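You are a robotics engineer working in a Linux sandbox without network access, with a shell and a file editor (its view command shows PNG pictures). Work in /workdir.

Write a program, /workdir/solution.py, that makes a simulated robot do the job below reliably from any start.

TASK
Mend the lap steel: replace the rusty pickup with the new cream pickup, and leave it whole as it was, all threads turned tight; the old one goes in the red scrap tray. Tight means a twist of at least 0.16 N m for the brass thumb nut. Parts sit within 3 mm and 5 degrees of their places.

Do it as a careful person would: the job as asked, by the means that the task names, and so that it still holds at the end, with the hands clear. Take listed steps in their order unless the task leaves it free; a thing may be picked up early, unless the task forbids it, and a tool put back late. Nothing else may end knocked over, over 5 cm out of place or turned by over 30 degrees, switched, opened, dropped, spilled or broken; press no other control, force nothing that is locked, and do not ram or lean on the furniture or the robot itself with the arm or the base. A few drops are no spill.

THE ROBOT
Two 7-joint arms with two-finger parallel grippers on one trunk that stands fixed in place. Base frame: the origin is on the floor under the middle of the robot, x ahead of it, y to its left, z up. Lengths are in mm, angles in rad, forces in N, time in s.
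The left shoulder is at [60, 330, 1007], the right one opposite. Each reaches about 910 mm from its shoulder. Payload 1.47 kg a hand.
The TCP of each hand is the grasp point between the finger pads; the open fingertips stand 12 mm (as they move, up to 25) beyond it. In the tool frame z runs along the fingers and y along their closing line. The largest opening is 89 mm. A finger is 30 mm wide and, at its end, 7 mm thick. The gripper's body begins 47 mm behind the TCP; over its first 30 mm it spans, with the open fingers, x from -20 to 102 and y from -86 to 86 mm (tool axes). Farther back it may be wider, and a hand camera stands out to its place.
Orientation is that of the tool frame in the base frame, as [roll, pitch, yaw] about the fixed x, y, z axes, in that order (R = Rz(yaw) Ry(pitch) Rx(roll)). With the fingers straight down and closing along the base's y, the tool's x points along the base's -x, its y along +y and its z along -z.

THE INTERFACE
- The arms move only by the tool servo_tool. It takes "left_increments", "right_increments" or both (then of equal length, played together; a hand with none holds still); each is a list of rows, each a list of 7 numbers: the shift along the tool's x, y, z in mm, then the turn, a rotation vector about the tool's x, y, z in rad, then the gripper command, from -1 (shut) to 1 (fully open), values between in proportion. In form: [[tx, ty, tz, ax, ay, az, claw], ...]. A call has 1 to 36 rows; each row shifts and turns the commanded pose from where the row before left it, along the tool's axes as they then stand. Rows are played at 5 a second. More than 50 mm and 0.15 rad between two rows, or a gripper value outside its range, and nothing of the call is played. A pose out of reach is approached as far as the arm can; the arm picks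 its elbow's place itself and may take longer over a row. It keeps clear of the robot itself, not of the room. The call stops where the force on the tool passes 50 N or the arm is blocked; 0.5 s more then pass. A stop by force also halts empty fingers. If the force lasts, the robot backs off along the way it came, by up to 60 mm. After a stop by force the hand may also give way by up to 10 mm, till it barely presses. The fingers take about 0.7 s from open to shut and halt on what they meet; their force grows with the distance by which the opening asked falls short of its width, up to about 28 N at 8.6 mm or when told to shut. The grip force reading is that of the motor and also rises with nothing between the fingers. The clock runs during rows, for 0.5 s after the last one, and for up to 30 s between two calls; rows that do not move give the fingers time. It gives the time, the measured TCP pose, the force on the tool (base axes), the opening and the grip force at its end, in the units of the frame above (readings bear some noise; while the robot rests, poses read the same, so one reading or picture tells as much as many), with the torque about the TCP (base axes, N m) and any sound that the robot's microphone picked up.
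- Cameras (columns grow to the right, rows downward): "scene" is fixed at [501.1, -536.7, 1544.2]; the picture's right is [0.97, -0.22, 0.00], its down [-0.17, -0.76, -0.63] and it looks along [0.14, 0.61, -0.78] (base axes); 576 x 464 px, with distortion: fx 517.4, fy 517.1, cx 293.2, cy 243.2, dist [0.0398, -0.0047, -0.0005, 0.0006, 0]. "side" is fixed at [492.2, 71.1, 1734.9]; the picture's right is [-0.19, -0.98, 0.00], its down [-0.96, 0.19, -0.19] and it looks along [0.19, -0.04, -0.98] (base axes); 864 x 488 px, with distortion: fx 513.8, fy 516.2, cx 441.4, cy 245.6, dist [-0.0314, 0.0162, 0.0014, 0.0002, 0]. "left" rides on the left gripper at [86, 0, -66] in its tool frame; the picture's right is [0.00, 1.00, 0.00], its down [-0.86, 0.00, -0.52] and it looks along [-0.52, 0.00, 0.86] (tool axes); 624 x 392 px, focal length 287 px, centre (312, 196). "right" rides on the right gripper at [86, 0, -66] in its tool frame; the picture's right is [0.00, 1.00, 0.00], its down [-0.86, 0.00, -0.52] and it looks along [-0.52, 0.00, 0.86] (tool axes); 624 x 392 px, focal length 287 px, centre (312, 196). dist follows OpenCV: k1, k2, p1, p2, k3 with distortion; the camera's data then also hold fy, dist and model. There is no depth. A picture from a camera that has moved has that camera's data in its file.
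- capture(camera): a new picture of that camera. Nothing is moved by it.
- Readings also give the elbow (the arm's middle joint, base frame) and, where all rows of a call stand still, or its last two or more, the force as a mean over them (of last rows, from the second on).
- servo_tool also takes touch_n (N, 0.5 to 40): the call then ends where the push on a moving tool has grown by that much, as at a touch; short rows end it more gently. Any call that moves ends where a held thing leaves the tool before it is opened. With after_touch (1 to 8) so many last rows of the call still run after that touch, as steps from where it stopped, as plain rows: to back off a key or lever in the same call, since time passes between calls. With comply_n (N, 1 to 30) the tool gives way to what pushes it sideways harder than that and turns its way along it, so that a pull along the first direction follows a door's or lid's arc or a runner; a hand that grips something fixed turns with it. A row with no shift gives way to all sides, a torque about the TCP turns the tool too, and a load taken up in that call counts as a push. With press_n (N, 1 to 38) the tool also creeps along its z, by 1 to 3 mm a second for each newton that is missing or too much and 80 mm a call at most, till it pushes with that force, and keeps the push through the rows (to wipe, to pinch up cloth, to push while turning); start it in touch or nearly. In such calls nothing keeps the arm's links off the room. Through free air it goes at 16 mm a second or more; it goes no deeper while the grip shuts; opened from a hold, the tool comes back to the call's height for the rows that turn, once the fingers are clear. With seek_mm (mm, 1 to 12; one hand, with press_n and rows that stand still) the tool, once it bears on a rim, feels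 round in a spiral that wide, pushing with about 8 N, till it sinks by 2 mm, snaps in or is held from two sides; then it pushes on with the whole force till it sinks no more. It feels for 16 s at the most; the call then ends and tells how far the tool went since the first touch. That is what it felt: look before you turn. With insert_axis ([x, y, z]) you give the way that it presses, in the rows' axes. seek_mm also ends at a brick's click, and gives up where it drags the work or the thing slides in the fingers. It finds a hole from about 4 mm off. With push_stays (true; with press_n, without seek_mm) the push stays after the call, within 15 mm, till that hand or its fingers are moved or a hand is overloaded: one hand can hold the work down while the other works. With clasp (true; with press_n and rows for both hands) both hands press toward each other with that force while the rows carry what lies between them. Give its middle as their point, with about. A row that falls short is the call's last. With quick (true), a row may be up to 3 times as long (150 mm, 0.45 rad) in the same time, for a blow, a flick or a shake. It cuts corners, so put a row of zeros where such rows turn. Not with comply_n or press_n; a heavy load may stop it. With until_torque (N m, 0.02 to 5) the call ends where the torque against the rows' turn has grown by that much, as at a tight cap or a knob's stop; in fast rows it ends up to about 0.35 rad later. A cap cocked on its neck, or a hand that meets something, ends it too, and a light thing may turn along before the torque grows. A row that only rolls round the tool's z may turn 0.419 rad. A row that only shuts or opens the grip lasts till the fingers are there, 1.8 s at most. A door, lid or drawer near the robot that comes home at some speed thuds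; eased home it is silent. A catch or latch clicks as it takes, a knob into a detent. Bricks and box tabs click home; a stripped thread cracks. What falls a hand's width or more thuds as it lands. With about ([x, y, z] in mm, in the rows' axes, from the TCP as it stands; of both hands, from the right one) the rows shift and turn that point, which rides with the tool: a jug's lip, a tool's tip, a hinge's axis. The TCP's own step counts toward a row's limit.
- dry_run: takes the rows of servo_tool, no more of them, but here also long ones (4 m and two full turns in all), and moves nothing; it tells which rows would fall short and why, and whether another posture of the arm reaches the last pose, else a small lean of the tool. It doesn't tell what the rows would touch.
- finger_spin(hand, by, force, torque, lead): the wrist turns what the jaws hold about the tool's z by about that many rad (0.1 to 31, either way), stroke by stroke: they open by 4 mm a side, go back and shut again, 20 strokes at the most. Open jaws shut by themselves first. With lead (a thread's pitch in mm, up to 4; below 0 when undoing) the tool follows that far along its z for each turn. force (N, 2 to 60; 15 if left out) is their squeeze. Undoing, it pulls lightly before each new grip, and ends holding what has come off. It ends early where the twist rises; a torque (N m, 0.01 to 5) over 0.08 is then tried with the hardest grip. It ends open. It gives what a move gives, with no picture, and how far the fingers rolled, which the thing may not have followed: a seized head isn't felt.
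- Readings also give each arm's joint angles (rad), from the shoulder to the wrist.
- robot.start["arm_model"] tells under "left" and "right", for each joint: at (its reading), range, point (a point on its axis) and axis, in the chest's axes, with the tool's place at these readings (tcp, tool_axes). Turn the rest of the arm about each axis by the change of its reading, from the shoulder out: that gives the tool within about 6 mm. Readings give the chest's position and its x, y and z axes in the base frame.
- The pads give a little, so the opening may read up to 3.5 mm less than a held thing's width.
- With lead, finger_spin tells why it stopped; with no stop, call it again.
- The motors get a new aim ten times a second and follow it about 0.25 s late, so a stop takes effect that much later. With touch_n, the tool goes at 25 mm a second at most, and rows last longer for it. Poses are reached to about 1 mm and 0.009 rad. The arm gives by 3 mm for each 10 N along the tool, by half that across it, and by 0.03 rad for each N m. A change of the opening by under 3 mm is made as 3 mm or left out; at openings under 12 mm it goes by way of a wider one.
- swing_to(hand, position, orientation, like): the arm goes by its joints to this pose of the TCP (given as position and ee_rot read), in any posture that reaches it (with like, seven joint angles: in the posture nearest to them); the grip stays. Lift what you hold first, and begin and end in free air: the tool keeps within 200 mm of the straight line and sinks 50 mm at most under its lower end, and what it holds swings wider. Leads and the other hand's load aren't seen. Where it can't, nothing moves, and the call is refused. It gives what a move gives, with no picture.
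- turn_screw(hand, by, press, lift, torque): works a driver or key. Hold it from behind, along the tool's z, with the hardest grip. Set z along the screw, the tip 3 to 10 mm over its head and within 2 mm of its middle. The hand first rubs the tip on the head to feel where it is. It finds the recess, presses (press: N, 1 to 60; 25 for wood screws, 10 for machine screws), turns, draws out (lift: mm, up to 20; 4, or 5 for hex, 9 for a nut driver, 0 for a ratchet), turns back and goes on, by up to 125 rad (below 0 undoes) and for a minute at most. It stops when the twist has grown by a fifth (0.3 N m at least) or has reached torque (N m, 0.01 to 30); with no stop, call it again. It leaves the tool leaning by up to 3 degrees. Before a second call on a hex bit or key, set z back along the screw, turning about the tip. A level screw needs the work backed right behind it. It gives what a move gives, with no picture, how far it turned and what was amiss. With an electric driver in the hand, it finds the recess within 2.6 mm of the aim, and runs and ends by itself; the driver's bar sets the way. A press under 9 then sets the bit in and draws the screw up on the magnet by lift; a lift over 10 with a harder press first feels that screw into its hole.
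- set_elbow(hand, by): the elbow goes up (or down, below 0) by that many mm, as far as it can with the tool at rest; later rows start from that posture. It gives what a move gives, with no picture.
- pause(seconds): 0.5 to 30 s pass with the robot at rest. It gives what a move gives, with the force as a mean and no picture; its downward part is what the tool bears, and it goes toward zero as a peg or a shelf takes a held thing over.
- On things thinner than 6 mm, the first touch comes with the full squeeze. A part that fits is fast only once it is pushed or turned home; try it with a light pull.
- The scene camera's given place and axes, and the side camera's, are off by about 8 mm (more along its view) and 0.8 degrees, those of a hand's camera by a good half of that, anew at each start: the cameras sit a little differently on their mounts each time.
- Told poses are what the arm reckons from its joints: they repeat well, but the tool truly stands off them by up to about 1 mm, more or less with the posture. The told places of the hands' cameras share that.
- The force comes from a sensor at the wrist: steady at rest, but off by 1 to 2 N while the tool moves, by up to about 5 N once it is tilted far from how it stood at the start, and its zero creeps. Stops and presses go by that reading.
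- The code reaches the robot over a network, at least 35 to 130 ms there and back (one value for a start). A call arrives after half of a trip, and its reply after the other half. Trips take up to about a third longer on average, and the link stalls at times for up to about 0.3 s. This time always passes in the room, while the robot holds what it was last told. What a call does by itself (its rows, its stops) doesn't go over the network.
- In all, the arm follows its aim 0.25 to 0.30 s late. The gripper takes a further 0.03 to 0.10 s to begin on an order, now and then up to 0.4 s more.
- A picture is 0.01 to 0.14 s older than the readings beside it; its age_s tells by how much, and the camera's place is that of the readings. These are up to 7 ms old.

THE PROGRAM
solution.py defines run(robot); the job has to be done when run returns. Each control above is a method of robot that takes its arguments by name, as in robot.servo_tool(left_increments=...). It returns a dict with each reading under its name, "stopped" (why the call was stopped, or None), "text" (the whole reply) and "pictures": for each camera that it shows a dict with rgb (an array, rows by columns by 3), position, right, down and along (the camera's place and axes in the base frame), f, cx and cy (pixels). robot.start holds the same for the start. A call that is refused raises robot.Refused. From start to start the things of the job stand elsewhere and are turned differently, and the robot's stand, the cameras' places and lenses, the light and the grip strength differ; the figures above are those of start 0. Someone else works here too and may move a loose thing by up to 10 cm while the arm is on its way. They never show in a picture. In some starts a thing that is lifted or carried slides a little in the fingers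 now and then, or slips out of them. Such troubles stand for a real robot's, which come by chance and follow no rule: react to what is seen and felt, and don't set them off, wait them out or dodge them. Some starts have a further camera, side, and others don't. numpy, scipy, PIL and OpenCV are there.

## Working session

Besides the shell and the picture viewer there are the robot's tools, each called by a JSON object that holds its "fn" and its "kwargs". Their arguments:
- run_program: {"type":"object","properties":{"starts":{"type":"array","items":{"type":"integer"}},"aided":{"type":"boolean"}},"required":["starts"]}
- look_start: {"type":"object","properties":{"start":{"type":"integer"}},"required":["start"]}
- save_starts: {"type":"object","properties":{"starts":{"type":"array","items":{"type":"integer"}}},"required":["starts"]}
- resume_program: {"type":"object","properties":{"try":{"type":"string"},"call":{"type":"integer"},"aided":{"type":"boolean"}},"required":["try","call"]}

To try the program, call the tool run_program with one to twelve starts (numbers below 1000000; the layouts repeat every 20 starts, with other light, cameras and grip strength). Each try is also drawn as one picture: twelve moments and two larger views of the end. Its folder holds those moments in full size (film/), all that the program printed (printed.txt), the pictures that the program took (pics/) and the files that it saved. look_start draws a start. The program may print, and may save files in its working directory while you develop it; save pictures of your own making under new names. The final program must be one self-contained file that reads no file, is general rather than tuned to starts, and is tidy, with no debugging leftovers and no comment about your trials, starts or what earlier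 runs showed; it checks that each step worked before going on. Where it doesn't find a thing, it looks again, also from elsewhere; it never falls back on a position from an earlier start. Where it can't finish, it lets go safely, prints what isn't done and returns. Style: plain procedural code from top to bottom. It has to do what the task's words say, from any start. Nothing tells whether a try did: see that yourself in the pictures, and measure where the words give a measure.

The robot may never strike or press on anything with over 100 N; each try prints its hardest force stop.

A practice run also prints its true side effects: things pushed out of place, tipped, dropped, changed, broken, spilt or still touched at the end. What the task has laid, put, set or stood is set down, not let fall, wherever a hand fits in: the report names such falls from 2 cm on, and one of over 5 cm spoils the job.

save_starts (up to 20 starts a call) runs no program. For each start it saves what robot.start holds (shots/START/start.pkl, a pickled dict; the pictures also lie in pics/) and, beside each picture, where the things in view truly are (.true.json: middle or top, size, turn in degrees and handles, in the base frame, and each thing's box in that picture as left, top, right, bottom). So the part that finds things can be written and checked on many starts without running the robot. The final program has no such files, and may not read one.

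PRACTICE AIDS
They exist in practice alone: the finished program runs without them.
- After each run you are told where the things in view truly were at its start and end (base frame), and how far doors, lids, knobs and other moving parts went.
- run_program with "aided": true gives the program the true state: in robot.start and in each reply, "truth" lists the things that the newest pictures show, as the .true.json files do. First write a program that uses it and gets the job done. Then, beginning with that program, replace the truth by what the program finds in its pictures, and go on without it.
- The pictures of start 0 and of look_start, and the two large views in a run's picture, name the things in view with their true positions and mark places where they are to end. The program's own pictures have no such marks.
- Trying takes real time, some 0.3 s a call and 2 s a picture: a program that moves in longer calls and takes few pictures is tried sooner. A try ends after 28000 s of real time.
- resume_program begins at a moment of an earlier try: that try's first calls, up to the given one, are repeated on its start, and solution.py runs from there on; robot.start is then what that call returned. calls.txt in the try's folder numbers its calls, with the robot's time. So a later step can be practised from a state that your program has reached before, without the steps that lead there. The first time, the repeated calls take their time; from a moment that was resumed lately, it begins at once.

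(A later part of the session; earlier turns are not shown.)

```bash
cd /workdir && sed -n 1,400p src/e_job.py
```

```text
# ---------------------------------------------------------------- choosing grips and places

HOVER = 40
SHORT_OF = frame(-HOVER * UP)
LEANS = np.arange(-0.4, 1.16, 0.025)  # about the closing line; above 0 the camera rises
UPS = np.array([np.sin(LEANS), 0 * LEANS, -np.cos(LEANS)])  # upward at each lean, in the tool's frame


def facing(job, hand, name, pose):
    """The same pose of a symmetric thing, with its x as nearly as may be away from the shoulder."""
    return twin(name, pose, frame(turn=outward(job, hand, pose[:3, 3]) * UP))


def wide_of(width):
    return min(width + 17, OPEN)


def fits_at(job, hand, heights, tool, width):
    """Whether a hand can come to this pose with open fingers, and close them, without meeting anything."""
    stages = ((tool, width), (tool, wide_of(width)), (tool @ SHORT_OF, wide_of(width)))
    return (is_easy(job, hand, tool) and within_reach(job, hand, raised(tool, HOVER))
            and all(headroom(heights, apply(pose, hand_points(opening))) > 1 for pose, opening in stages))


def square_grip(job, hand, name, poses, most_lean):
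    """The usual grip on an upright part, leaning as little as lets the hand take it to all these poses."""
    heights, thing = height_map(job, name), THINGS[name]
    for hold, lean in product(thing.holds, np.arange(0, most_lean + 0.01, 0.05)):
        grip = frame((hold + 14 * np.sin(lean)) * UP) @ HANG @ frame(turn=(0, lean, 0))
        tools = [facing(job, hand, name, pose) @ grip for pose in poses]
        if (tilt(poses[0]) < 0.25 and fits_at(job, hand, heights, tools[0], thing.width)
                and all(within_reach(job, hand, raised(tool, HOVER)) for tool in tools)):
            return grip
    return None


def pinches(name, pose):
    """The many ways to pinch a part as it lies: how awkward each is, the tool's pose and the width."""
    for (axis, width, point), side in product(THINGS[name].pinches, (-1, 1)):
        across = side * pose[:3, :3] @ axis
        if abs(across[2]) < 0.55:
            ahead = np.cross(UP, across) / np.hypot(*across[:2])
            level = frame(apply(pose, point), np.array([ahead, across, np.cross(ahead, across)]).T)
            for lean, aside, depth in product(np.arange(-3, 6) * 0.15, (-10, -5, 0, 5, 10), np.arange(9, -5, -2.6)):
                cost = 0.5 * abs(lean) + abs(across[2]) + 0.02 * (abs(aside) - depth) + 0.005 * (abs(point[0]) + width)
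                yield cost, level @ frame(turn=(0, lean, 0)) @ frame((aside, 0, depth - fingertip(width))), width


@cache
def hand_depths(width):
    """How far a hand reaches below its TCP at each lean, both holding this width and letting it go."""
    return (np.vstack([*finger_solids(width), *finger_solids(wide_of(width)), *HAND_BODY]) @ UPS).min(0)


def setting_lean(name, grip, width):
    """How the tool is to lean when it sets the part on the table, and how poor the outcome is.

    Upright is best. A part that cannot be righted in one go is laid on its side, to be taken anew.
    """
    part = inverse(grip)
    hand_first = hand_depths(width) < (corners(name, part) @ UPS).min(0) + 2.5
    tilts = np.arccos(np.clip(part[:3, 2] @ UPS, -1, 1))
    costs = np.where(tilts < THINGS[name].steady, tilts, 2 + abs(tilts - np.pi / 2)) + 0.2 * abs(LEANS) + 9 * hand_first
    return LEANS[costs.argmin()], costs.min()


def any_grip(job, name):
    """The hand, tool pose and width with which a part is best taken as it lies and set down again."""
    pose, heights = job.places[name], height_map(job, name)
    plans = sorted(((cost + setting_lean(name, inverse(pose) @ tool, width)[1], tool, width)
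                    for cost, tool, width in pinches(name, pose)), key=lambda plan: plan[0])
    hands = nearest_hands(job, pose[:3, 3])
    for (_, tool, width), hand in product(plans, hands):
        if fits_at(job, hand, heights, tool, width):
            return hand, tool, width
    note_lost(job, name)
    raise Setback(f"there is no way to take the {name} as it lies")


def resting(job, hand, place, aside):
    """The pose in which a hand, turned aside from facing outward, sets its part on the table at a place."""
    arm = job.arms[hand]
    lean, _ = setting_lean(arm.held, arm.grip, arm.width)
    pose = frame(turn=(outward(job, hand, place) + aside) * UP) @ HANG @ frame(turn=(0, lean, 0)) @ inverse(arm.grip)
    return frame(place - (*middle(arm.held, pose)[:2], corners(arm.held, pose)[:, 2].min())) @ pose


def room_for(job, name):
    """For each cell of the table, how far bare table reaches beyond the part's ends there."""
    bare = np.uint8(job.bare & (height_map(job, name) == TABLE))
    return cv2.distanceTransform(bare, cv2.DIST_L2, 5) * CELL - max(corners(name)[:, 0].max(), 30)


def free_place(job, hand, wish, taker):
    """A place on the bare table near the wished one, from which the taker can have the held part; and the hand's turn."""
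    arm = job.arms[hand]
    heights, room = height_map(job, arm.held), room_for(job, arm.held)[::3, ::3]
    places = np.c_[PLAN[::3, ::3][room > 8], np.full((room > 8).sum(), TABLE)]
    places = places[np.argsort(np.linalg.norm(places - wish, axis=1) - 3 * np.minimum(room[room > 8], 30))]
    lean, outcome = setting_lean(arm.held, arm.grip, arm.width)
    for place, aside in product(places, (0,) if outcome < 2 and lean < 0.4 else (np.pi / 2, -np.pi / 2)):
        if (within_reach(job, taker, frame(place + 2 * HOVER * UP) @ HANG)
                and fits_at(job, hand, heights, resting(job, hand, place, aside) @ arm.grip, arm.width)):
            return place, aside
    raise Setback(f"there is no room to put the {arm.held} down")


# ---------------------------------------------------------------- taking and placing

def approach(job, hand, name, tool, width):
    """Looks at a part from just short of a tool pose and, if it is where it was thought to be, closes in."""
    before = job.places[name]
    travel(job, hand, tool @ SHORT_OF, wide_of(width))
    try:
        see(job, "guitar" if name in job.seated else name, look(job, hand))
    except Setback:
        if name not in job.doubted:
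            job.doubted.add(name)
            raise
        note_place(job, name, before)  # it shows badly from here, but a search has just made sure of it
    job.doubted.discard(name)
    pose = twin(name, job.places[name], before)
    if distance(before, pose) > 10 or angle_between(before, pose) > 0.2:
        return False
    job.places[name], tool = pose, pose @ inverse(before) @ tool
    move(job, hand, tool @ SHORT_OF @ frame(10 * UP))
    if move(job, hand, tool, step=5, touch_n=5):
        note_lost(job, name)
        raise Setback(f"the fingers met something on the way to the {name}")
    return True


def lift(job, hand, name, grip, width):
    arm = job.arms[hand]
    if not is_holding(job, hand, width):
        note_lost(job, name)
        raise Setback(f"the fingers missed the {name}")
    arm.held, arm.grip, arm.width = name, grip, width
    job.seated.discard(name)
    if move(job, hand, raised(arm.aim, 14), step=3, touch_n=12):
        raise Setback(f"the {name} is stuck")


def take(job, hand, name, tool, width):
    """Picks a part up; tells whether it was still there to be picked up so."""
    grip = inverse(job.places[name]) @ tool
    if not approach(job, hand, name, tool, width):
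        return False
    set_jaws(job, hand, 0)
    lift(job, hand, name, grip, width)
    return True


def fetch(job, name, seat, most_lean=0.2):
    """Takes a part squarely, in a hand that reaches the seat. One that lies askew or too far off is first moved."""
    hands = nearest_hands(job, seat[:3, 3])
    for _ in range(7):
        search(job, name)
        grips = {hand: square_grip(job, hand, name, [job.places[name], seat], most_lean) for hand in hands}
        hand = next((hand for hand in hands if grips[hand] is not None), None)
        if hand:
            job.places[name] = facing(job, hand, name, job.places[name])
            if take(job, hand, name, job.places[name] @ grips[hand], THINGS[name].width):
                return hand
        else:
            hand, tool, width = any_grip(job, name)
            if take(job, hand, name, tool, width):
                put_on_table(job, hand, job.places[name][:3, 3], hands[0])
    raise Setback(f"the {name} cannot be brought where it belongs")


def bring(job, hand, pose):
    """Carries the held part over a pose. To and from its pocket, a pickup keeps to a lane clear of stud and hand rest."""
    name = job.arms[hand].held
    if THINGS[name].shape is PICKUP:
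        here, lane = job.places[name], [frame(job.places["guitar"][:3, :3] @ (x, -28, 0)) for x in (0, -130)]
        start, end = off_seat(job, name, here)[0], off_seat(job, name, pose)[0]
        if start < 10 < end:
            for shift in lane:
                carry(job, hand, shift @ here)
        elif end < 10 and start > 100:
            for shift in reversed(lane):
                carry(job, hand, shift @ pose)
    carry(job, hand, pose)


def lower(job, hand, pose):
    """Lowers the held part to a pose till it touches; gives how far above the pose it stopped."""
    arm = job.arms[hand]
    height = (job.places[arm.held] - pose)[2, 3]
    move(job, hand, raised(pose, height) @ arm.grip)
    if height < 15 or not move(job, hand, raised(pose, 13) @ arm.grip, step=4, touch_n=4):
        move(job, hand, raised(pose, -6) @ arm.grip, step=1.5, touch_n=4)
    return (job.places[arm.held] - pose)[2, 3]


def release(job, hand):
    """Opens the fingers, draws them back and gives a picture of what they left."""
    arm = job.arms[hand]
    arm.held = None
    set_jaws(job, hand, wide_of(arm.width))
    move(job, hand, arm.aim @ SHORT_OF, step=10)
    return look(job, hand)


def put_on_table(job, hand, wish, taker):
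    name = job.arms[hand].held
    for _ in range(4):
        place, aside = free_place(job, hand, wish, taker)
        bring(job, hand, resting(job, hand, place, aside))
        view = look(job, hand)
        see_in_hand(job, hand, view)
        note_bare_table(job, view)
        column, row = np.round(cell_of(place)).astype(int)
        if room_for(job, name)[row, column] > 0:
            if lower(job, hand, resting(job, hand, place, aside)) < 12:
                view = release(job, hand)
                with suppress(Setback):  # a part that has rolled over is searched for when it is needed
                    see(job, name, view)
                return
            job.bare &= np.linalg.norm(PLAN - place[:2], axis=2) > 30
    raise Setback(f"no clear place was found for the {name}")


def put_into(job, hand, base, seat):
    """Lowers the held part to its seat in the tray or on the guitar; gives how far above it stopped."""
    name = job.arms[hand].held
    for _ in range(3):
        before = job.places[base] @ seat
        bring(job, hand, facing(job, hand, name, before))
        view = look(job, hand)
        if not see_in_hand(job, hand, view):
            raise Setback(f"the {name} does not sit well in the fingers")
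        see(job, base, view)
        pose = job.places[base] @ seat
        if distance(before, pose) < 10:
            return lower(job, hand, twin(name, pose, job.places[name]))
    raise Setback(f"the {base} does not stay put")


# ---------------------------------------------------------------- the nut

NUT_GRIP = raised(HANG, THINGS["nut"].holds[0])
THREAD = 6  # its length; the pitch is 1
TIGHT = 0.16  # N m


def on_stud(job):
    aside, above, angle = off_seat(job, "nut", job.places["nut"])
    return aside < 2.5 and above < 10 and angle < 0.12


def go_to_nut(job, hand):
    if not approach(job, hand, "nut", facing(job, hand, "nut", job.places["nut"]) @ NUT_GRIP, THINGS["nut"].width):
        raise Setback("the nut is not where it was")


def centre_on_nut(job, hand):
    """Sets the open fingers squarely round the nut, as high as it now stands on its stud; gives that height."""
    arm = job.arms[hand]
    view = look(job, hand)
    see(job, "guitar", view)
    seat = job.places["guitar"] @ THINGS["nut"].seat
    height = np.clip((arm.aim - seat @ NUT_GRIP)[2, 3], 0, THREAD)
    found = match(job, "nut", [view], raised(seat, height), (0.4, 0.4, 3, 0.01, 0.01, 0))
    if found is None:
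        note_lost(job, "nut")
        raise Setback("the nut is not on its stud")
    height = (found.pose - seat)[2, 3]
    job.places["nut"] = frame(seat[:3, 3] + height * UP, heading(arm.aim) * UP)
    move(job, hand, job.places["nut"] @ NUT_GRIP, step=3)
    return height


def comes_away(job, hand):
    """Grips the nut and pulls lightly; lets go again if the thread still holds it."""
    set_jaws(job, hand, 0)
    if not move(job, hand, raised(job.arms[hand].aim, 6), step=1, touch_n=5):
        return True
    set_jaws(job, hand, wide_of(THINGS["nut"].width))
    centre_on_nut(job, hand)
    return False


def unscrew(job, hand):
    go_to_nut(job, hand)
    job.seated.discard("nut")
    height = centre_on_nut(job, hand)
    for _ in range(10):
        spin(job, hand, by=-float(np.clip(2 * np.pi * (THREAD + 0.5 - height), 5, 31)), lead=-1)
        if not is_holding(job, hand, THINGS["nut"].width):
            height = centre_on_nut(job, hand)
            if height < THREAD - 0.7 or not comes_away(job, hand):
                continue
        return lift(job, hand, "nut", NUT_GRIP, THINGS["nut"].width)
    raise Setback("the nut does not come off")


def holds_twist(job, hand):
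    """Turns the gripped nut on by a few degrees at most, till the wrist at rest feels the twist that is asked for."""
    idle, twist = job.reading[hand + "_moment"][2], 0
    set_jaws(job, hand, 0)
    for _ in range(7):
        follow(job, hand, [job.arms[hand].aim @ frame(turn=0.02 * UP)] * 4)
        twist = job.reading[hand + "_moment"][2] - idle
        if twist > 1.1 * TIGHT:
            break
    set_jaws(job, hand, wide_of(THINGS["nut"].width))
    return twist > 1.1 * TIGHT


def screw_tight(job, hand):
    for turn in (3, 31, 31, 31, 31, 31):
        stopped = spin(job, hand, by=turn, lead=1, torque=1.5 * TIGHT)
        height = centre_on_nut(job, hand)
        if stopped and height < 1.8 and holds_twist(job, hand):
            return
    raise Setback("the nut does not come tight")


# ---------------------------------------------------------------- the steps

def take_nut_off(job):
    hand, name = job.worker, "nut"
    search(job, "guitar")
    search(job, name)
    beside = apply(job.places["guitar"], (-135, 75, 0))
    if on_stud(job):
        unscrew(job, hand)
        put_on_table(job, hand, beside, hand)
    elif corners(name, job.places[name])[:, 2].min() > TABLE + 15 or tilt(job.places[name]) > 0.2:
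        hand, tool, width = any_grip(job, name)
        if not take(job, hand, name, tool, width):
            raise Setback("the nut is not where it was")
        put_on_table(job, hand, beside, job.worker)


def take_rest_off(job):
    """Stands the hand rest across the fretboard, out of the pickups' way."""
    name, stand = "hand rest", frame((0, -84, 0))
    search(job, "guitar")
    hand = fetch(job, name, job.places["guitar"] @ stand, most_lean=0.45)
    if put_into(job, hand, "guitar", stand) > 6:
        raise Setback(f"the {name} does not come to stand")
    see(job, name, release(job, hand))


def in_tray(job, name):
    points = apply(inverse(job.places["tray"]), corners(name, job.places[name]))
    return (abs(points) < (69, 49, 34)).all()


def scrap(job, name):
    for thing in ("guitar", "tray", name):
        search(job, thing)
    floor = frame(4 * UP)
    if not in_tray(job, name):
        hand = fetch(job, name, job.places["tray"] @ floor)
        if put_into(job, hand, "tray", floor) > 7:
            raise Setback(f"the {name} does not reach the tray's floor")
        view = release(job, hand)
        see(job, "tray", view)
        see(job, name, view)
    if not in_tray(job, name):
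        raise Setback(f"the {name} is not in the tray")


def is_seated(job, name):
    aside, above, angle = off_seat(job, name, job.places[name])
    return np.hypot(aside, above) < 2.2 and angle < 0.05


def check_seated(job, name, view):
    see(job, "guitar", view)
    found = match(job, name, [view], job.places["guitar"] @ THINGS[name].seat, (0.5, 0.5, 0.3, 0.003, 0.003, 0.005))
    if found and found.support > 0.75:
        job.places[name] = found.pose
    else:
        note_lost(job, name)
        search(job, name)
    if not is_seated(job, name):
        raise Setback(f"the {name} does not sit right")
    job.seated.add(name)


def put_on(job, name):
    """Fits a pickup or the hand rest to the guitar; where it catches, pushes a little, then tries just beside."""
    search(job, "guitar")
    search(job, name)
    if is_seated(job, name):
        return job.seated.add(name)
    seat = THINGS[name].seat
    hand = fetch(job, name, job.places["guitar"] @ seat, most_lean=0.45)
    for beside in ((0, 0, 0), (0, 0.8, 0), (0, -0.8, 0), (0.8, 0, 0), (-0.8, 0, 0)):
        gap = put_into(job, hand, "guitar", frame(beside) @ seat)
        if gap > 2.5:
            move(job, hand, raised(job.arms[hand].aim, -gap - 5), step=1, touch_n=10)
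        if off_seat(job, name, job.places[name])[1] < 2.5:
```

```bash
cd /workdir && sed -n 401,900p src/e_job.py
```

```text
            return check_seated(job, name, release(job, hand))
    raise Setback(f"the {name} does not go home")


def put_nut_on(job):
    hand, name = job.worker, "nut"
    search(job, "guitar")
    search(job, name)
    if on_stud(job):
        go_to_nut(job, hand)
    else:
        thread = raised(THINGS[name].seat, THREAD)
        hand = fetch(job, name, job.places["guitar"] @ thread, most_lean=0)
        if abs(put_into(job, hand, "guitar", thread)) > 2.5:
            raise Setback("the nut does not find its stud")
        job.arms[hand].held = None
    screw_tight(job, hand)
    move(job, hand, raised(job.arms[hand].aim, HOVER), step=10)
    view = look_at(job, hand, apply(job.places["guitar"], (-15, 0, 0)), 200)
    check_seated(job, "nut", view)
    check_seated(job, "hand rest", view)


def let_go(job):
    """Sets down whatever a hand still holds and takes the hands from the work."""
    for hand, arm in job.arms.items():
        try:
            if arm.held:
                put_on_table(job, hand, job.places[arm.held][:3, 3], hand)
        except (Setback, job.robot.Refused) as trouble:
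            print(f"While setting down: {trouble}.")
        try:
            if arm.held:
                move(job, hand, raised(arm.aim, TABLE + 15 - arm.aim[2, 3]), step=3, touch_n=4)
                note_lost(job, arm.held)
                arm.held = None
            if arm.opening == 0:
                set_jaws(job, hand, wide_of(max(job.reading[hand + "_opening"], 24)))
            go_home(job, hand)
        except (Setback, job.robot.Refused) as trouble:
            print(f"While letting go: {trouble}.")


TRIES = 10


def attempt(job, what, step, *arguments):
    for _ in range(TRIES):
        try:
            step(job, *arguments)
            return True
        except (Setback, job.robot.Refused) as trouble:
            print(f"Could not yet {what}: {trouble}.")
            let_go(job)
    return False


STEPS = (
    ("find the guitar", survey),
    ("take the nut off", take_nut_off),
    ("take the hand rest off", take_rest_off),
    ("put the old pickup in the tray", scrap, "old pickup"),
    ("fit the new pickup", put_on, "new pickup"),
    ("put the hand rest back", put_on, "hand rest"),
    ("screw the nut tight", put_nut_on),
)


def run(robot):
    job = begin(robot)
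    for number, step in enumerate(STEPS):
        if not attempt(job, *step):
            print("Not done: " + "; ".join(left[0] for left in STEPS[number:]) + ".")
            break
    else:
        print("The lap steel is mended.")
    for hand in HANDS:
        attempt(job, "clear the hands", go_home, hand)
```

```bash
cd /workdir && cat dev/log.py dev/inject.py dev/torture.py dev/show.sh dev/build.sh dev/t.py dev/t4.py dev/t5.py dev/mkresume.py dev/ed.py; nproc; ls runs | tail -20
```

```text
# ======== DEV LOGGING ========
import pickle as _pk, sys as _sys
np.set_printoptions(precision=1, suppress=True, linewidth=200)
_D={'n':0,'truth':{},'job':None}
import builtins as _bi
_LOG=open('log.txt','w')
def print(*a):
    _bi.print(*a,file=_LOG,flush=True)
    if isinstance(a[0],str) and a[0][:4] in('Coul','Whil','Not ','The ','INJE'): _bi.print(_t(),*a)
_NAMES={'new cream pickup':'new pickup','rusty pickup':'old pickup','chrome hand rest':'hand rest','brass thumb nut':'nut','red scrap tray':'tray'}
def _d(T): return np.r_[T[:3,3],np.degrees(Rotation.from_matrix(T[:3,:3]).as_euler('xyz'))]
def _t(): return '%5.0f'%_D['job'].reading['t']
_begin=begin
def begin(robot):
    job=_D['job']=_begin(robot); return job
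def look(job,camera):
    r=job.robot.capture(camera=camera); pic=r['pictures'][camera]; _D['n']+=1
    _D['truth']={_NAMES[t['name']]:t for t in r.get('truth',[]) if t['name'] in _NAMES}
    _pk.dump({'pic':pic,'truth':r.get('truth'),'r':{k:v for k,v in job.reading.items() if k not in('pictures','text','arm_model','truth')},'hand':camera,
      'places':dict(job.places),'arms':{h:dict(vars(a)) for h,a in job.arms.items()},'seated':set(job.seated),'lost':set(job.lost),'worker':job.worker,'bare':np.packbits(job.bare),'by':_sys._getframe(1).f_code.co_name},open('p%03d.pkl'%_D['n'],'wb'))
    print(_t(),'LOOK',_D['n'],camera,_sys._getframe(1).f_code.co_name)
    return make_view(pic,job.arms[camera].mount,job.reading[camera+'_opening']) if camera in HANDS else make_view(pic)
_fit=fit
def fit(*a,**k):
    _D['fit']=_fit(*a,**k); return _D['fit']
_cs=colour_share
def colour_share(*a):
    _D['cs']=_cs(*a); return _D['cs']
_match=match
def match(job,name,view,guess,slack,axes=np.eye(3)):
    _D['cs']=-1; f=_match(job,name,view,guess,slack,axes); g=_D['fit']; t=_D['truth'].get(name)
    m=getattr(g,'marks',[])
    print('      ','fit' if f else 'NO ',name,_d(g.pose),'moved %.1f sup %.2f merit %d marks %.2f col %.2f'%(distance(guess,g.pose),g.support,g.merit,np.mean(m) if len(m) else -1,_D['cs']),'| true %s %s %s'%(t['centre'][:2]+t['foot_top_z'][:1],t['yaw'],t['tilt']) if t else '')
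    return f
_follow=follow
def follow(job,hand,poses,opening=None,**o):
    try: return _follow(job,hand,poses,opening,**o)
    finally:
        r=job.reading; who=_sys._getframe(1).f_code.co_name
        if who=='move': who=_sys._getframe(2).f_code.co_name
        if r['stopped'] or who in('holds_twist','set_jaws','carry'):
            print(_t(),who,hand,np.array(r[hand+'_position']),'F',np.array(r[hand+'_ft_force']),'Mz',r[hand+'_moment'][2],'op',r[hand+'_opening'],r[hand+'_gripper_force'],'j7 %.1f'%r[hand+'_joint angles'][6],(r['stopped'] or '')[:60 if 'touch_n' in o and 'as was asked' in (r['stopped'] or '') else 300],{k:v for k,v in r.items() if 'sound' in k or 'heard' in k} or '')
_spin=spin
def spin(job,hand,**o):
    s=_spin(job,hand,**o); r=job.reading; print(_t(),'SPIN',o,_d(job.arms[hand].aim),r.get('fingers rolled'),'op',r[hand+'_opening'],s); return s
_lower=lower
def lower(job,hand,pose):
    g=_lower(job,hand,pose); print(_t(),'LOWER',job.arms[hand].held,'gap %.1f'%g,'aside',(job.places[job.arms[hand].held]-pose)[:2,3]); return g
_cal=calibrate
def calibrate(job,hand,name,h,weight):
    _cal(job,hand,name,h,weight); m=job.arms[hand].mount; print(_t(),'MOUNT',m[:3,3],rotation_vector(m)*1000,name,_d(job.places[name]),'cost %.0f'%_D['cost'])
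_ls=least_squares
def least_squares(*a,**k):
    r=_ls(*a,**k); _D['cost']=r.cost; return r
_att=attempt
def attempt(job,what,*a):
    print(_t(),'STEP',what); return _att(job,what,*a)
_any=any_grip
def any_grip(job,name):
    import time; t=time.process_time(); r=_any(job,name); print(_t(),'ANYGRIP',name,_d(job.places[name]),r[0],_d(r[1]),r[2],'%.1fs'%(time.process_time()-t)); return r
_hunt=hunt
def hunt(job,name,views,maps,lie=None):
    r=_hunt(job,name,views,maps,lie); print(_t(),'HUNT',name,len(views),lie,*[_d(p) for p in r[:2]]); return r
_pin=pin_down
def pin_down(job,name,views):
    r=_pin(job,name,views); t=_D['truth'].get(name); print(_t(),'PINNED',name,r is not None and (middle(name,r),np.degrees(tilt(r)).round()),t and (t['centre'],t['tilt'])); return r
_sq=square_grip
def square_grip(job,hand,name,poses,most):
    r=_sq(job,hand,name,poses,most); print(_t(),'SQUARE',hand,name,None if r is None else _d(r)); return r
_gh=go_home
def go_home(job,hand):
    t=job.reading['t']; j0=job.reading[hand+'_joint angles']; p0=job.reading[hand+'_position']; _gh(job,hand)
    if job.reading['t']>t: print(_t(),'HOME',hand,'%.1fs'%(job.reading['t']-t),p0,j0,'->',job.reading[hand+'_joint angles'])
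TRIES=3

# ======== DEV: deliberate drops ========
_I={'left':4,'rng':None}
_follow2=follow
def follow(job,hand,poses,opening=None,**o):
    who=_sys._getframe(1).f_code.co_name; arm=job.arms[hand]
    if _I['rng'] is None: _I['rng']=np.random.default_rng(int(job.robot.start['pictures']['scene']['rgb'].sum())+globals().get('_SEED',0))
    rng=_I['rng']
    if who=='carry' and arm.held and _I['left'] and rng.random()<globals().get('_P',{}).get(arm.held,0.3):
        _I['left']-=1; k=int(rng.integers(1,len(poses)+1)); name=arm.held
        _follow2(job,hand,poses[:k])
        print('INJECT',name,_d(job.places[name]))
        nxt=poses[k:k+2] or poses[-1:]
        return _follow2(job,hand,nxt+nxt[-1:]*3,wide_of(arm.width))
    try: return _follow(job,hand,poses,opening,**o)
    finally:
        r=job.reading
        if who=='move': who=_sys._getframe(2).f_code.co_name
        if r['stopped'] or who in('holds_twist','set_jaws','carry'):
            print(_t(),who,hand,np.array(r[hand+'_position']),'F',np.array(r[hand+'_ft_force']),'M',r[hand+'_moment'],'op',r[hand+'_opening'],r[hand+'_gripper_force'],'j',r[hand+'_joint angles'][4:],(r['stopped'] or '')[:60 if 'touch_n' in o and 'as was asked' in (r['stopped'] or '') else 300])
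TRIES=7

# ======== DEV: repeated drops of one part ========
_R={'armed':False,'rng':None}
_follow2=follow
def follow(job,hand,poses,opening=None,**o):
    who=_sys._getframe(1).f_code.co_name; arm=job.arms[hand]; rng=_R['rng']
    if who=='carry' and arm.held and _R['armed'] is not False:
        _R['armed']-=len(poses)
        if _R['armed']<=0:
            k=len(poses)+_R['armed']; _R['armed']=False; name=arm.held
            _follow2(job,hand,poses[:k])
            print('INJECT',name,_d(job.places[name]))
            nxt=poses[k:k+2] or poses[-1:]
            return _follow2(job,hand,nxt+nxt[-1:]*3,wide_of(arm.width))
    return _follow2(job,hand,poses,opening,**o)
def drop_out(job,name,rows):
    if _R['rng'] is None: _R['rng']=np.random.default_rng(int(job.robot.start['pictures']['scene']['rgb'].sum())+globals().get('_SEED',0))
    hand=fetch(job,name,job.places['guitar']@THINGS[name].seat,0.45)
    _R['armed']=int(_R['rng'].integers(*rows))
    try: put_on_table(job,hand,apply(job.places['guitar'],(-135,-40,0)),hand)
    except Setback as e: print('Could not (as meant)',e); let_go(job)
    _R['armed']=False
STEPS=STEPS[:3]+(('drop',drop_out,'old pickup',(1,17)),('back',put_on,'old pickup'))*6
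TRIES=5
#!/bin/bash
# show.sh run t0 t1 : compact log
awk -v a=$2 -v b=$3 '/^ +[0-9]+ /{t=$1} {if(t>=a&&t<=b) print}' /workdir/runs/$1/log.txt | awk '/HUNT/{h=1;next} /PINNED/{h=0} h&&/^       /{next} !/HOME|look_at/{print}' | cut -c1-${4:-210}
#!/bin/bash
cd /workdir; cat src/a_models.py src/b_vision.py src/c_arms.py src/d_seeing.py src/e_job.py "$@" > solution.py && python3 -m py_compile solution.py && wc -l solution.py
import sys,pickle,glob,json,time
for _f in sorted(glob.glob('/workdir/src/*.py')): exec(open(_f).read())
np.set_printoptions(precision=2,suppress=True,linewidth=170)
X0=np.load('/workdir/dev/x0.npy'); M0=frame(X0[:3],X0[3:6]/100)
NAMES={'new cream pickup':'new pickup','rusty pickup':'old pickup','chrome hand rest':'hand rest','brass thumb nut':'nut','red scrap tray':'tray'}
def tool_of(r,h='left'): return frame(r[h+'_position'],Rotation.from_euler('xyz',r[h+'_ee_rot']).as_matrix())
def tposes(truth):
    out={}
    for t in truth or []:
        if t['name'] in NAMES:
            out[NAMES[t['name']]]=frame([*t['centre'][:2],t['foot_top_z'][0]],[0,0,np.radians(t['yaw']+(0 if t['name']=='red scrap tray' else 90))])
    return out
def load(f,M=None):
    d=pickle.load(open(f,'rb')); h=d.get('hand','left')
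    v=make_view(d['pic'],np.eye(4) if M is None else M,d['r'][h+'_opening'] if h in ('left','right') else None); v.rgb=d['pic']['rgb']; v.truth=tposes(d['truth']); v.name=f; v.r=d['r']
    return v
def draw(v,fits,s=2,txt=''):
    im=cv2.resize(v.rgb[:,:,::-1],None,fx=s,fy=s,interpolation=cv2.INTER_CUBIC)
    c,_=cv2.findContours(cv2.resize(v.blind,None,fx=s,fy=s),cv2.RETR_LIST,cv2.CHAIN_APPROX_NONE); cv2.drawContours(im,c,-1,(255,0,255),1)
    for name,f in fits:
        P=edge_points(THINGS[name].shape,f.pose,v)[0]
        for Q,col in ((P,(0,0,255)),(getattr(f,'points',P[:0]),(0,255,0))):
            for a in project(v,apply(f.pose,Q)): cv2.circle(im,tuple(np.round((a+0.5)*s-0.5).astype(int)),1,col,-1 if s>1 else 1)
    cv2.putText(im,v.name[-24:]+' '+txt,(5,16),0,0.5,(0,255,255),1)
    return im
def sheet(ims,cols,out='/workdir/v/m1.png'):
    H=max(i.shape[0] for i in ims);W=max(i.shape[1] for i in ims)
    ims=[cv2.copyMakeBorder(i,0,H-i.shape[0],0,W-i.shape[1],0) for i in ims]
    while len(ims)%cols: ims.append(ims[0]*0)
    cv2.imwrite(out,np.vstack([np.hstack(ims[r:r+cols]) for r in range(0,len(ims),cols)]))
def desc(T): return np.r_[T[:3,3],np.degrees(Rotation.from_matrix(T[:3,:3]).as_euler('xyz'))]
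def job_of(f):
    d=pickle.load(open(f,'rb'))
    job=SimpleNamespace(places=d['places'],lost=d['lost'],doubted=set(),seated=d['seated'],worker=d['worker'],reading=d['r'],arms={h:SimpleNamespace(**a) for h,a in d['arms'].items()},bare=np.unpackbits(d['bare'])[:PLAN[...,0].size].reshape(PLAN.shape[:2])>0)
    h=d['hand']; return job,load(f,job.arms[h].mount if h in HANDS else None),h
exec(open('/workdir/dev/t.py').read())
def case(name,run,ids,ims):
    V=[]
    for i in ids:
        job,v,h=job_of(f'/workdir/runs/{run}/p{i:03}.pkl'); V.append(v)
    job.lost.add(name)
    t=time.time(); P=pin_down(job,name,V); t=time.time()-t
    tr=[x for v in V for x in pickle.load(open(v.name,'rb'))['truth'] or [] if NAMES.get(x['name'])==name]
    print(name,run,ids,'%.1fs'%t,'true',tr and (tr[-1]['centre'],tr[-1]['yaw'],tr[-1]['tilt']),P is not None and (middle(name,P),desc(P)[3:],np.degrees(tilt(P)).round()))
    for v in V[:2]:
        e=evidence(job,name,v); ims+=[draw(v,[(name,SimpleNamespace(pose=P))] if P is not None else [],1),cv2.cvtColor(np.uint8((e+1)*127),cv2.COLOR_GRAY2BGR)]
if __name__=='__main__':
    ims=[]
    for c in (('nut','021_start13',(29,30,31)),('nut','021_start13',(35,36,37)),('nut','020_start3',(36,37,38)),('nut','020_start3',(42,43,44)),('old pickup','017_start6',(41,19)),('hand rest','017_start3',(16,15))): case(*c,ims)
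    sheet([cv2.resize(i,None,fx=.6,fy=.6) for i in ims],4)
exec(open('/workdir/dev/t.py').read())
job,v,h=job_of('runs/020_start3/p044.pkl')
for name,pose in (('nut',frame((540,255,749),Rotation.from_euler('xyz',(0,84,y),degrees=True).as_matrix())) for y in range(0,360,45)):
    job.places[name]=pose; t=time.time(); hand,tool,w=any_grip(job,name); t=time.time()-t
    a=job.arms[hand]; a.held=name;a.grip=inverse(pose)@tool;a.width=w
    t2=time.time();place,aside=free_place(job,hand,pose[:3,3],hand); r=resting(job,hand,place,aside);t2=time.time()-t2
    print(desc(pose)[3:],hand,desc(tool),w,'%.1f %.1f'%(t,t2),place,aside,desc(r@a.grip),np.degrees(tilt(r)).round())
    a.held=None
# usage: mkresume.py pNNN.pkl first_step  -> dev/_resume.py
import sys,pickle,base64,zlib
d=pickle.load(open(sys.argv[1],'rb'))
st={k:d[k] for k in('places','arms','seated','lost','worker','bare')}
blob=base64.b64encode(zlib.compress(pickle.dumps(st))).decode()
open('/workdir/dev/_resume.py','w').write(f'''
import base64 as _b64, zlib as _zl
def begin(robot):
    st=_pk.loads(_zl.decompress(_b64.b64decode("{blob}")))
    job=SimpleNamespace(robot=robot,reading=robot.pause(seconds=0.5),arms={{h:SimpleNamespace(**a) for h,a in st['arms'].items()}},worker=st['worker'],places=st['places'],lost=st['lost'],doubted=set(),seated=st['seated'],bare=np.unpackbits(st['bare'])[:PLAN[...,0].size].reshape(PLAN.shape[:2])>0)
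    for k,v in globals().get('_EXTRA',{{}}).items(): setattr(job,k,v)
    _D['job']=job; return job
STEPS=STEPS[{sys.argv[2]}:]
''')
def sub(p,a,b):
    s=open(p).read(); assert s.count(a)==1,(p,a,s.count(a)); open(p,'w').write(s.replace(a,b))
def between(p,a,b,new):
    s=open(p).read(); i=s.index(a); j=s.index(b,i); open(p,'w').write(s[:i]+new+s[j:])
A,B,C,D,E=('/workdir/src/%s.py'%n for n in('a_models','b_vision','c_arms','d_seeing','e_job'))
2
023_start41
023_start50
023_start53
024_start16
024_start18
024_start23
024_start26
024_start28
024_start41
024_start44
024_start59
025_start59
026_start59
027_start59
028_start11
028_start23
028_start33
028_start44
028_start50
028_start59
```

```bash
cd /workdir && grep -n "Could not\|STEP\|INJECT" runs/028_start44/log.txt | cut -c1-200 | head -30; grep -n "ANYGRIP\|SQUARE\|PINNED\|LOWER" runs/028_start44/log.txt | cut -c1-220 | head -60
```

```text
1:    0 STEP find the guitar
24:   69 STEP take the nut off
54:  320 STEP take the hand rest off
67:  342 STEP drop
72:INJECT old pickup [630.7 270.5 791.1  -0.2   0.3   0.2]
73:Could not (as meant) the old pickup slipped from the fingers
75:  366 STEP back
225:Could not yet back: the old pickup cannot be brought where it belongs.
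324:Could not yet back: the old pickup cannot be brought where it belongs.
422:Could not yet back: the old pickup cannot be brought where it belongs.
431:Could not yet back: the old pickup is not where it was.
556:Could not yet back: the old pickup cannot be brought where it belongs.
559: 1025 STEP clear the hands
560: 1025 STEP clear the hands
51:  317 LOWER nut gap -0.3 aside [0.  0.5]
55:  320 SQUARE left hand rest [  0.   0.  33. 180.   0.   0.]
56:  320 SQUARE right hand rest None
64:  338 LOWER hand rest gap 0.3 aside [ 0.6 -0.5]
68:  342 SQUARE left old pickup [  0.    0.   36.5 180.    0.    0. ]
69:  342 SQUARE right old pickup None
106:  375 PINNED old pickup (array([603.6, 278.1, 752.6]), np.float64(180.0)) ([605.0, 279.0, 752.0], 90)
107:  375 SQUARE left old pickup None
108:  375 SQUARE right old pickup None
109:  375 ANYGRIP old pickup [603.6 278.1 763.9 180.   -0.2 -36.9] left [603.7 278.1 768.2 180.    0.  -36.9] 24 0.2s
116:  406 LOWER old pickup gap -2.8 aside [-0.1  0.4]
151:  421 PINNED old pickup (array([571.8, 302.4, 752.5]), np.float64(90.0)) ([573.0, 304.0, 752.0], 90)
152:  421 SQUARE left old pickup None
153:  421 SQUARE right old pickup None
154:  421 ANYGRIP old pickup [560.5 303.6 752.5  89.7   0.1  83.9] left [578.5 301.7 765.7 179.9   8.6  -6.1] 72 0.2s
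158:  432 SQUARE left old pickup None
159:  432 SQUARE right old pickup None
160:  432 ANYGRIP old pickup [583.1 301.6 752.5 -90.3   0.1  83.8] left [572.  302.8 767.7 179.7   0.   83.8] 22 0.2s
167:  453 LOWER old pickup gap -1.7 aside [ 0.2 -0.4]
171:  457 SQUARE left old pickup None
172:  457 SQUARE right old pickup None
173:  457 ANYGRIP old pickup [580.5 304.9 751.3 -90.1   1.5  86.5] left [569.5 305.6 766.6 179.9   0.   86.5] 22 0.2s
181:  473 LOWER old pickup gap -2.8 aside [-0.1 -0.5]
184:  477 SQUARE left old pickup None
185:  477 SQUARE right old pickup None
186:  477 ANYGRIP old pickup [589.5 305.2 750.6 -90.    1.8  86.5] left [578.5 305.8 765.9 180.    0.   86.5] 22 0.2s
194:  493 LOWER old pickup gap -2.9 aside [0.1 0.2]
197:  497 SQUARE left old pickup None
198:  497 SQUARE right old pickup None
199:  497 ANYGRIP old pickup [589.7 305.5 750.4 -89.9   2.2  86.5] left [ 578.7  306.2  765.8 -179.9    0.    86.5] 22 0.2s
207:  513 LOWER old pickup gap -3.3 aside [0.4 0.3]
211:  516 SQUARE left old pickup None
212:  516 SQUARE right old pickup None
213:  516 ANYGRIP old pickup [589.7 305.5 750.4 -90.2   2.3  86.8] left [578.7 306.2 765.7 179.8   0.   86.8] 22 0.2s
221:  533 LOWER old pickup gap -3.2 aside [-0.1  0.3]
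227:  543 SQUARE left old pickup None
228:  543 SQUARE right old pickup None
229:  543 ANYGRIP old pickup [589.6 305.8 750.5 -89.9   2.4  86.9] left [ 578.6  306.4  765.9 -179.9    0.    86.9] 22 0.2s
237:  562 LOWER old pickup gap -3.6 aside [ 0.5 -0.1]
241:  566 SQUARE left old pickup None
242:  566 SQUARE right old pickup None
243:  566 ANYGRIP old pickup [589.8 305.6 750.1 -89.9   2.1  86.8] left [ 578.9  306.2  765.5 -179.9    0.    86.7] 22 0.2s
251:  582 LOWER old pickup gap -3.5 aside [-0.2  0. ]
255:  586 SQUARE left old pickup None
256:  586 SQUARE right old pickup None
257:  586 ANYGRIP old pickup [589.  305.4 750.2 -90.    2.4  86.7] left [ 578.   306.   765.5 -180.     0.    86.7] 22 0.2s
265:  602 LOWER old pickup gap -3.1 aside [ 0.6 -0.1]
269:  606 SQUARE left old pickup None
270:  606 SQUARE right old pickup None
271:  606 ANYGRIP old pickup [589.9 305.3 750.4 -89.9   2.1  86.4] left [ 579.   306.   765.8 -179.9    0.    86.4] 22 0.2s
279:  622 LOWER old pickup gap -3.7 aside [0.4 0.1]
283:  626 SQUARE left old pickup None
284:  626 SQUARE right old pickup None
285:  626 ANYGRIP old pickup [589.7 305.5 750.2 -90.    2.1  86.8] left [578.7 306.2 765.5 180.    0.   86.8] 22 0.2s
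293:  642 LOWER old pickup gap -3.3 aside [ 0.3 -0.1]
297:  646 SQUARE left old pickup None
298:  646 SQUARE right old pickup None
299:  646 ANYGRIP old pickup [589.7 305.  750.2 -90.1   2.1  86.8] left [578.6 305.6 765.5 179.9   0.   86.8] 22 0.2s
307:  662 LOWER old pickup gap -3.9 aside [0.4 0.4]
311:  666 SQUARE left old pickup None
```

```bash
cd /workdir && dev/show.sh 028_start44 366 500; grep -n "ANYGRIP\|PINNED\|LOWER" runs/028_start50/log.txt | cut -c1-220 | head -24
```

```text
  366 STEP back
  375 PINNED old pickup (array([603.6, 278.1, 752.6]), np.float64(180.0)) ([605.0, 279.0, 752.0], 90)
  375 SQUARE left old pickup None
  375 SQUARE right old pickup None
  375 ANYGRIP old pickup [603.6 278.1 763.9 180.   -0.2 -36.9] left [603.7 278.1 768.2 180.    0.  -36.9] 24 0.2s
  386 LOOK 24 left approach
       fit old pickup [604.  278.5 763.7 180.   -0.2 -37. ] moved 0.5 sup 0.79 merit 69 marks -1.00 col 0.83 | true [605.0, 279.0, 740.0] -130.0 90
  399 LOOK 25 left put_on_table
       fit old pickup [566.3 267.9 823.5 179.  -65.   84.9] moved 1.4 sup 0.71 merit 27 marks -1.00 col 0.92 | true [570.0, 279.0, 779.0] -96.0 90
       fit old pickup [567.8 272.9 818.5 179.6 -56.   84.4] moved 6.5 sup 0.88 merit 45 marks -1.00 col 0.95 | true [570.0, 279.0, 779.0] -96.0 90
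  406 follow left [567.3 261.3 784.5] F [ 0.3 -0.6  0.4] Mz -0.02 op 22.1 28.1 j7 2.4 stopped in row 13 (left hand): the force on the tool changed 
  406 LOWER old pickup gap -2.8 aside [-0.1  0.4]
  409 LOOK 26 left release
       NO  old pickup [ 565.3  268.2  778.3 -180.   -56.5   85.3] moved 3.2 sup 0.28 merit -50 marks -1.00 col -1.00 | true [573.0, 304.0, 740.0] 61.0 90
       NO  old pickup [567.  287.3 765.6   0.  -56.5  85.3] moved 3.4 sup 0.20 merit -105 marks 0.07 col -1.00 | true [573.0, 304.0, 740.0] 61.0 90
       NO  old pickup [572.  309.8 736.    0.   -0.   83.8] moved 5.5 sup 0.57 merit 20 marks 0.00 col -1.00 | true [573.0, 304.0, 740.0] 61.0 90
  421 PINNED old pickup (array([571.8, 302.4, 752.5]), np.float64(90.0)) ([573.0, 304.0, 752.0], 90)
  421 SQUARE left old pickup None
  421 SQUARE right old pickup None
  421 ANYGRIP old pickup [560.5 303.6 752.5  89.7   0.1  83.9] left [578.5 301.7 765.7 179.9   8.6  -6.1] 72 0.2s
  432 LOOK 30 left approach
       NO  old pickup [561.  304.  752.3  89.7   0.1  83.8] moved 0.7 sup 0.69 merit 69 marks 0.31 col -1.00 | true [573.0, 304.0, 740.0] 61.0 90
       fit old pickup [583.1 301.6 752.5 -90.3   0.1  83.8] moved 0.5 sup 0.86 merit 93 marks -1.00 col 0.86 | true [573.0, 304.0, 740.0] 61.0 90
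  432 SQUARE left old pickup None
  432 SQUARE right old pickup None
  432 ANYGRIP old pickup [583.1 301.6 752.5 -90.3   0.1  83.8] left [572.  302.8 767.7 179.7   0.   83.8] 22 0.2s
  439 LOOK 31 left approach
       fit old pickup [583.  301.4 752.3 -90.4   0.1  83.4] moved 0.3 sup 0.77 merit 63 marks -1.00 col 0.92 | true [573.0, 304.0, 740.0] 61.0 90
  447 LOOK 32 left put_on_table
       fit old pickup [579.8 305.  791.  -90.1   1.6  87.3] moved 1.5 sup 0.89 merit 49 marks -1.00 col 0.94 | true [570.0, 307.0, 779.0] 90.0 90
       fit old pickup [579.7 303.9 789.3 -90.    3.5  87.2] moved 3.4 sup 0.93 merit 53 marks -1.00 col 0.95 | true [570.0, 307.0, 779.0] 90.0 90
  453 follow left [569.6 305.9 768. ] F [ 0.  -0.5  0.6] Mz 0.0 op 22.1 27.4 j7 1.3 stopped in row 13 (left hand): the force on the tool changed 
  453 LOWER old pickup gap -1.7 aside [ 0.2 -0.4]
  457 LOOK 33 left release
       fit old pickup [580.5 304.9 751.3 -90.1   1.5  86.5] moved 0.1 sup 0.74 merit 55 marks -1.00 col 0.92 | true [570.0, 307.0, 740.0] -3.0 90
       NO  old pickup [569.5 304.1 739.4  -0.    0.   87.5] moved 1.4 sup 0.46 merit -15 marks 0.03 col -1.00 | true [570.0, 307.0, 740.0] -3.0 90
  457 SQUARE left old pickup None
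  457 SQUARE right old pickup None
  457 ANYGRIP old pickup [580.5 304.9 751.3 -90.1   1.5  86.5] left [569.5 305.6 766.6 179.9   0.   86.5] 22 0.2s
  458 LOOK 34 left approach
       fit old pickup [580.4 304.9 751.1 -90.1   1.5  86.6] moved 0.2 sup 0.74 merit 56 marks -1.00 col 0.92 | true [570.0, 307.0, 740.0] -3.0 90
       NO  old pickup [569.5 304.5 739.9  -0.    0.   87.7] moved 1.6 sup 0.50 merit 1 marks 0.08 col -1.00 | true [570.0, 307.0, 740.0] -3.0 90
  467 LOOK 35 left put_on_table
       fit old pickup [589.2 304.5 792.8 -90.    1.8  87.4] moved 0.8 sup 0.97 merit 58 marks -1.00 col 0.95 | true [579.0, 307.0, 782.0] -66.0 90
       fit old pickup [589.1 303.8 791.8 -89.7   2.9  87.3] moved 2.0 sup 0.97 merit 56 marks -1.00 col 0.96 | true [579.0, 307.0, 782.0] -66.0 90
  473 follow left [578.2 305.8 766.4] F [ 0.1 -0.1  0.3] Mz 0.01 op 22.1 27.6 j7 1.3 stopped in row 13 (left hand): the force on the tool changed 
  473 LOWER old pickup gap -2.8 aside [-0.1 -0.5]
  477 LOOK 36 left release
       fit old pickup [589.5 305.2 750.6 -90.    1.8  86.5] moved 0.4 sup 0.81 merit 74 marks -1.00 col 0.93 | true [579.0, 307.0, 740.0] -3.0 90
  477 SQUARE left old pickup None
  477 SQUARE right old pickup None
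  477 ANYGRIP old pickup [589.5 305.2 750.6 -90.    1.8  86.5] left [578.5 305.8 765.9 180.    0.   86.5] 22 0.2s
  478 LOOK 37 left approach
       fit old pickup [589.3 305.5 750.5 -90.    1.7  86.5] moved 0.4 sup 0.69 merit 46 marks -1.00 col 0.93 | true [579.0, 307.0, 740.0] -3.0 90
       NO  old pickup [578.4 305.6 739.9   0.    0.   87.8] moved 0.5 sup 0.46 merit -13 marks 0.03 col -1.00 | true [579.0, 307.0, 740.0] -3.0 90
  486 LOOK 38 left put_on_table
       fit old pickup [589.8 304.7 792.9 -89.9   2.2  87.2] moved 0.5 sup 0.97 merit 57 marks -1.00 col 0.95 | true [580.0, 308.0, 782.0] -174.0 90
       fit old pickup [589.7 303.9 791.9 -89.9   3.2  87.1] moved 1.7 sup 0.95 merit 56 marks -1.00 col 0.96 | true [580.0, 308.0, 782.0] -174.0 90
  493 follow left [578.4 306.7 765.8] F [ 0.3 -0.1  0.5] Mz 0.01 op 22.1 27.5 j7 1.3 stopped in row 13 (left hand): the force on the tool changed 
  493 LOWER old pickup gap -2.9 aside [0.1 0.2]
  497 LOOK 39 left release
       fit old pickup [589.7 305.5 750.4 -89.9   2.2  86.5] moved 0.2 sup 0.75 merit 60 marks -1.00 col 0.93 | true [579.0, 308.0, 740.0] -3.0 90
  497 SQUARE left old pickup None
  497 SQUARE right old pickup None
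  497 ANYGRIP old pickup [589.7 305.5 750.4 -89.9   2.2  86.5] left [ 578.7  306.2  765.8 -179.9    0.    86.5] 22 0.2s
  498 LOOK 40 left approach
       fit old pickup [589.2 305.6 750.6 -89.9   2.1  86.4] moved 0.5 sup 0.71 merit 49 marks -1.00 col 0.93 | true [579.0, 308.0, 740.0] -3.0 90
       NO  old pickup [578.4 306.  739.8   0.    0.   87.6] moved 0.4 sup 0.42 merit -28 marks 0.02 col -1.00 | true [579.0, 308.0, 740.0] -3.0 90
42:  282 LOWER nut gap -0.3 aside [ 0.5 -0.3]
55:  302 LOWER hand rest gap 0.4 aside [ 1.3 -0.7]
96:  336 PINNED old pickup (array([626.5, 179.3, 777.2]), np.float64(72.0)) ([627.0, 180.0, 777.0], 70)
99:  336 ANYGRIP old pickup [626.6 168.5 773.6  62.5  47.4 159.4] left [ 626.5  174.2  791.6 -161.8    0.     0.4] 22 0.1s
106:  363 LOWER old pickup gap 1.2 aside [ 0.3 -0.1]
142:  376 PINNED old pickup (array([589. , 212.1, 753.3]), np.float64(90.0)) ([588.0, 213.0, 752.0], 90)
145:  376 ANYGRIP old pickup [578.  214.9 753.2  89.7  -0.1  76.1] left [ 595.5  210.5  766.5 -179.9    8.6  -13.9] 72 0.2s
151:  387 ANYGRIP old pickup [599.6 209.6 753.  -90.3  -0.1  76.2] left [588.8 212.3 768.2 179.7   0.   76.2] 22 0.2s
158:  407 LOWER old pickup gap -1.2 aside [ 0.7 -0.1]
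163:  410 ANYGRIP old pickup [607.1 204.6 751.9 -90.1   0.9  76.4] left [596.3 207.1 767.2 179.9   0.   76.5] 22 0.2s
170:  425 LOWER old pickup gap -2.4 aside [0.4 0.3]
175:  428 ANYGRIP old pickup [607.3 205.1 751.5 -90.2   1.7  76.4] left [596.5 207.7 766.7 179.8   0.   76.4] 22 0.2s
182:  443 LOWER old pickup gap -2.7 aside [ 0.8 -0. ]
187:  447 ANYGRIP old pickup [607.6 204.7 751.  -90.    2.4  76.5] left [ 596.9  207.3  766.3 -180.     0.    76.5] 22 0.2s
194:  462 LOWER old pickup gap -3.2 aside [ 0.3 -0. ]
199:  465 ANYGRIP old pickup [607.1 204.8 750.7 -90.6   2.6  76.1] left [596.3 207.5 765.9 179.4  -0.   76.1] 22 0.2s
206:  480 LOWER old pickup gap -3.4 aside [ 0.4 -0.4]
213:  490 ANYGRIP old pickup [607.1 204.9 750.4 -90.    2.4  76. ] left [ 596.5  207.6  765.8 -180.     0.    76. ] 22 0.2s
220:  508 LOWER old pickup gap -3.7 aside [ 0.1 -0.5]
225:  512 ANYGRIP old pickup [607.  204.1 750.3 -90.    2.4  76. ] left [596.4 206.7 765.6 180.    0.   76.1] 22 0.2s
232:  527 LOWER old pickup gap -3.1 aside [-0.1  0.1]
237:  530 ANYGRIP old pickup [606.8 204.8 751.1 -90.4   2.1  76.2] left [596.1 207.4 766.3 179.6   0.   76.2] 22 0.2s
244:  546 LOWER old pickup gap -2.9 aside [-0.2  0.4]
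249:  549 ANYGRIP old pickup [606.3 205.  750.9 -89.8   1.9  75.8] left [ 595.7  207.7  766.2 -179.8    0.    75.8] 22 0.2s
```

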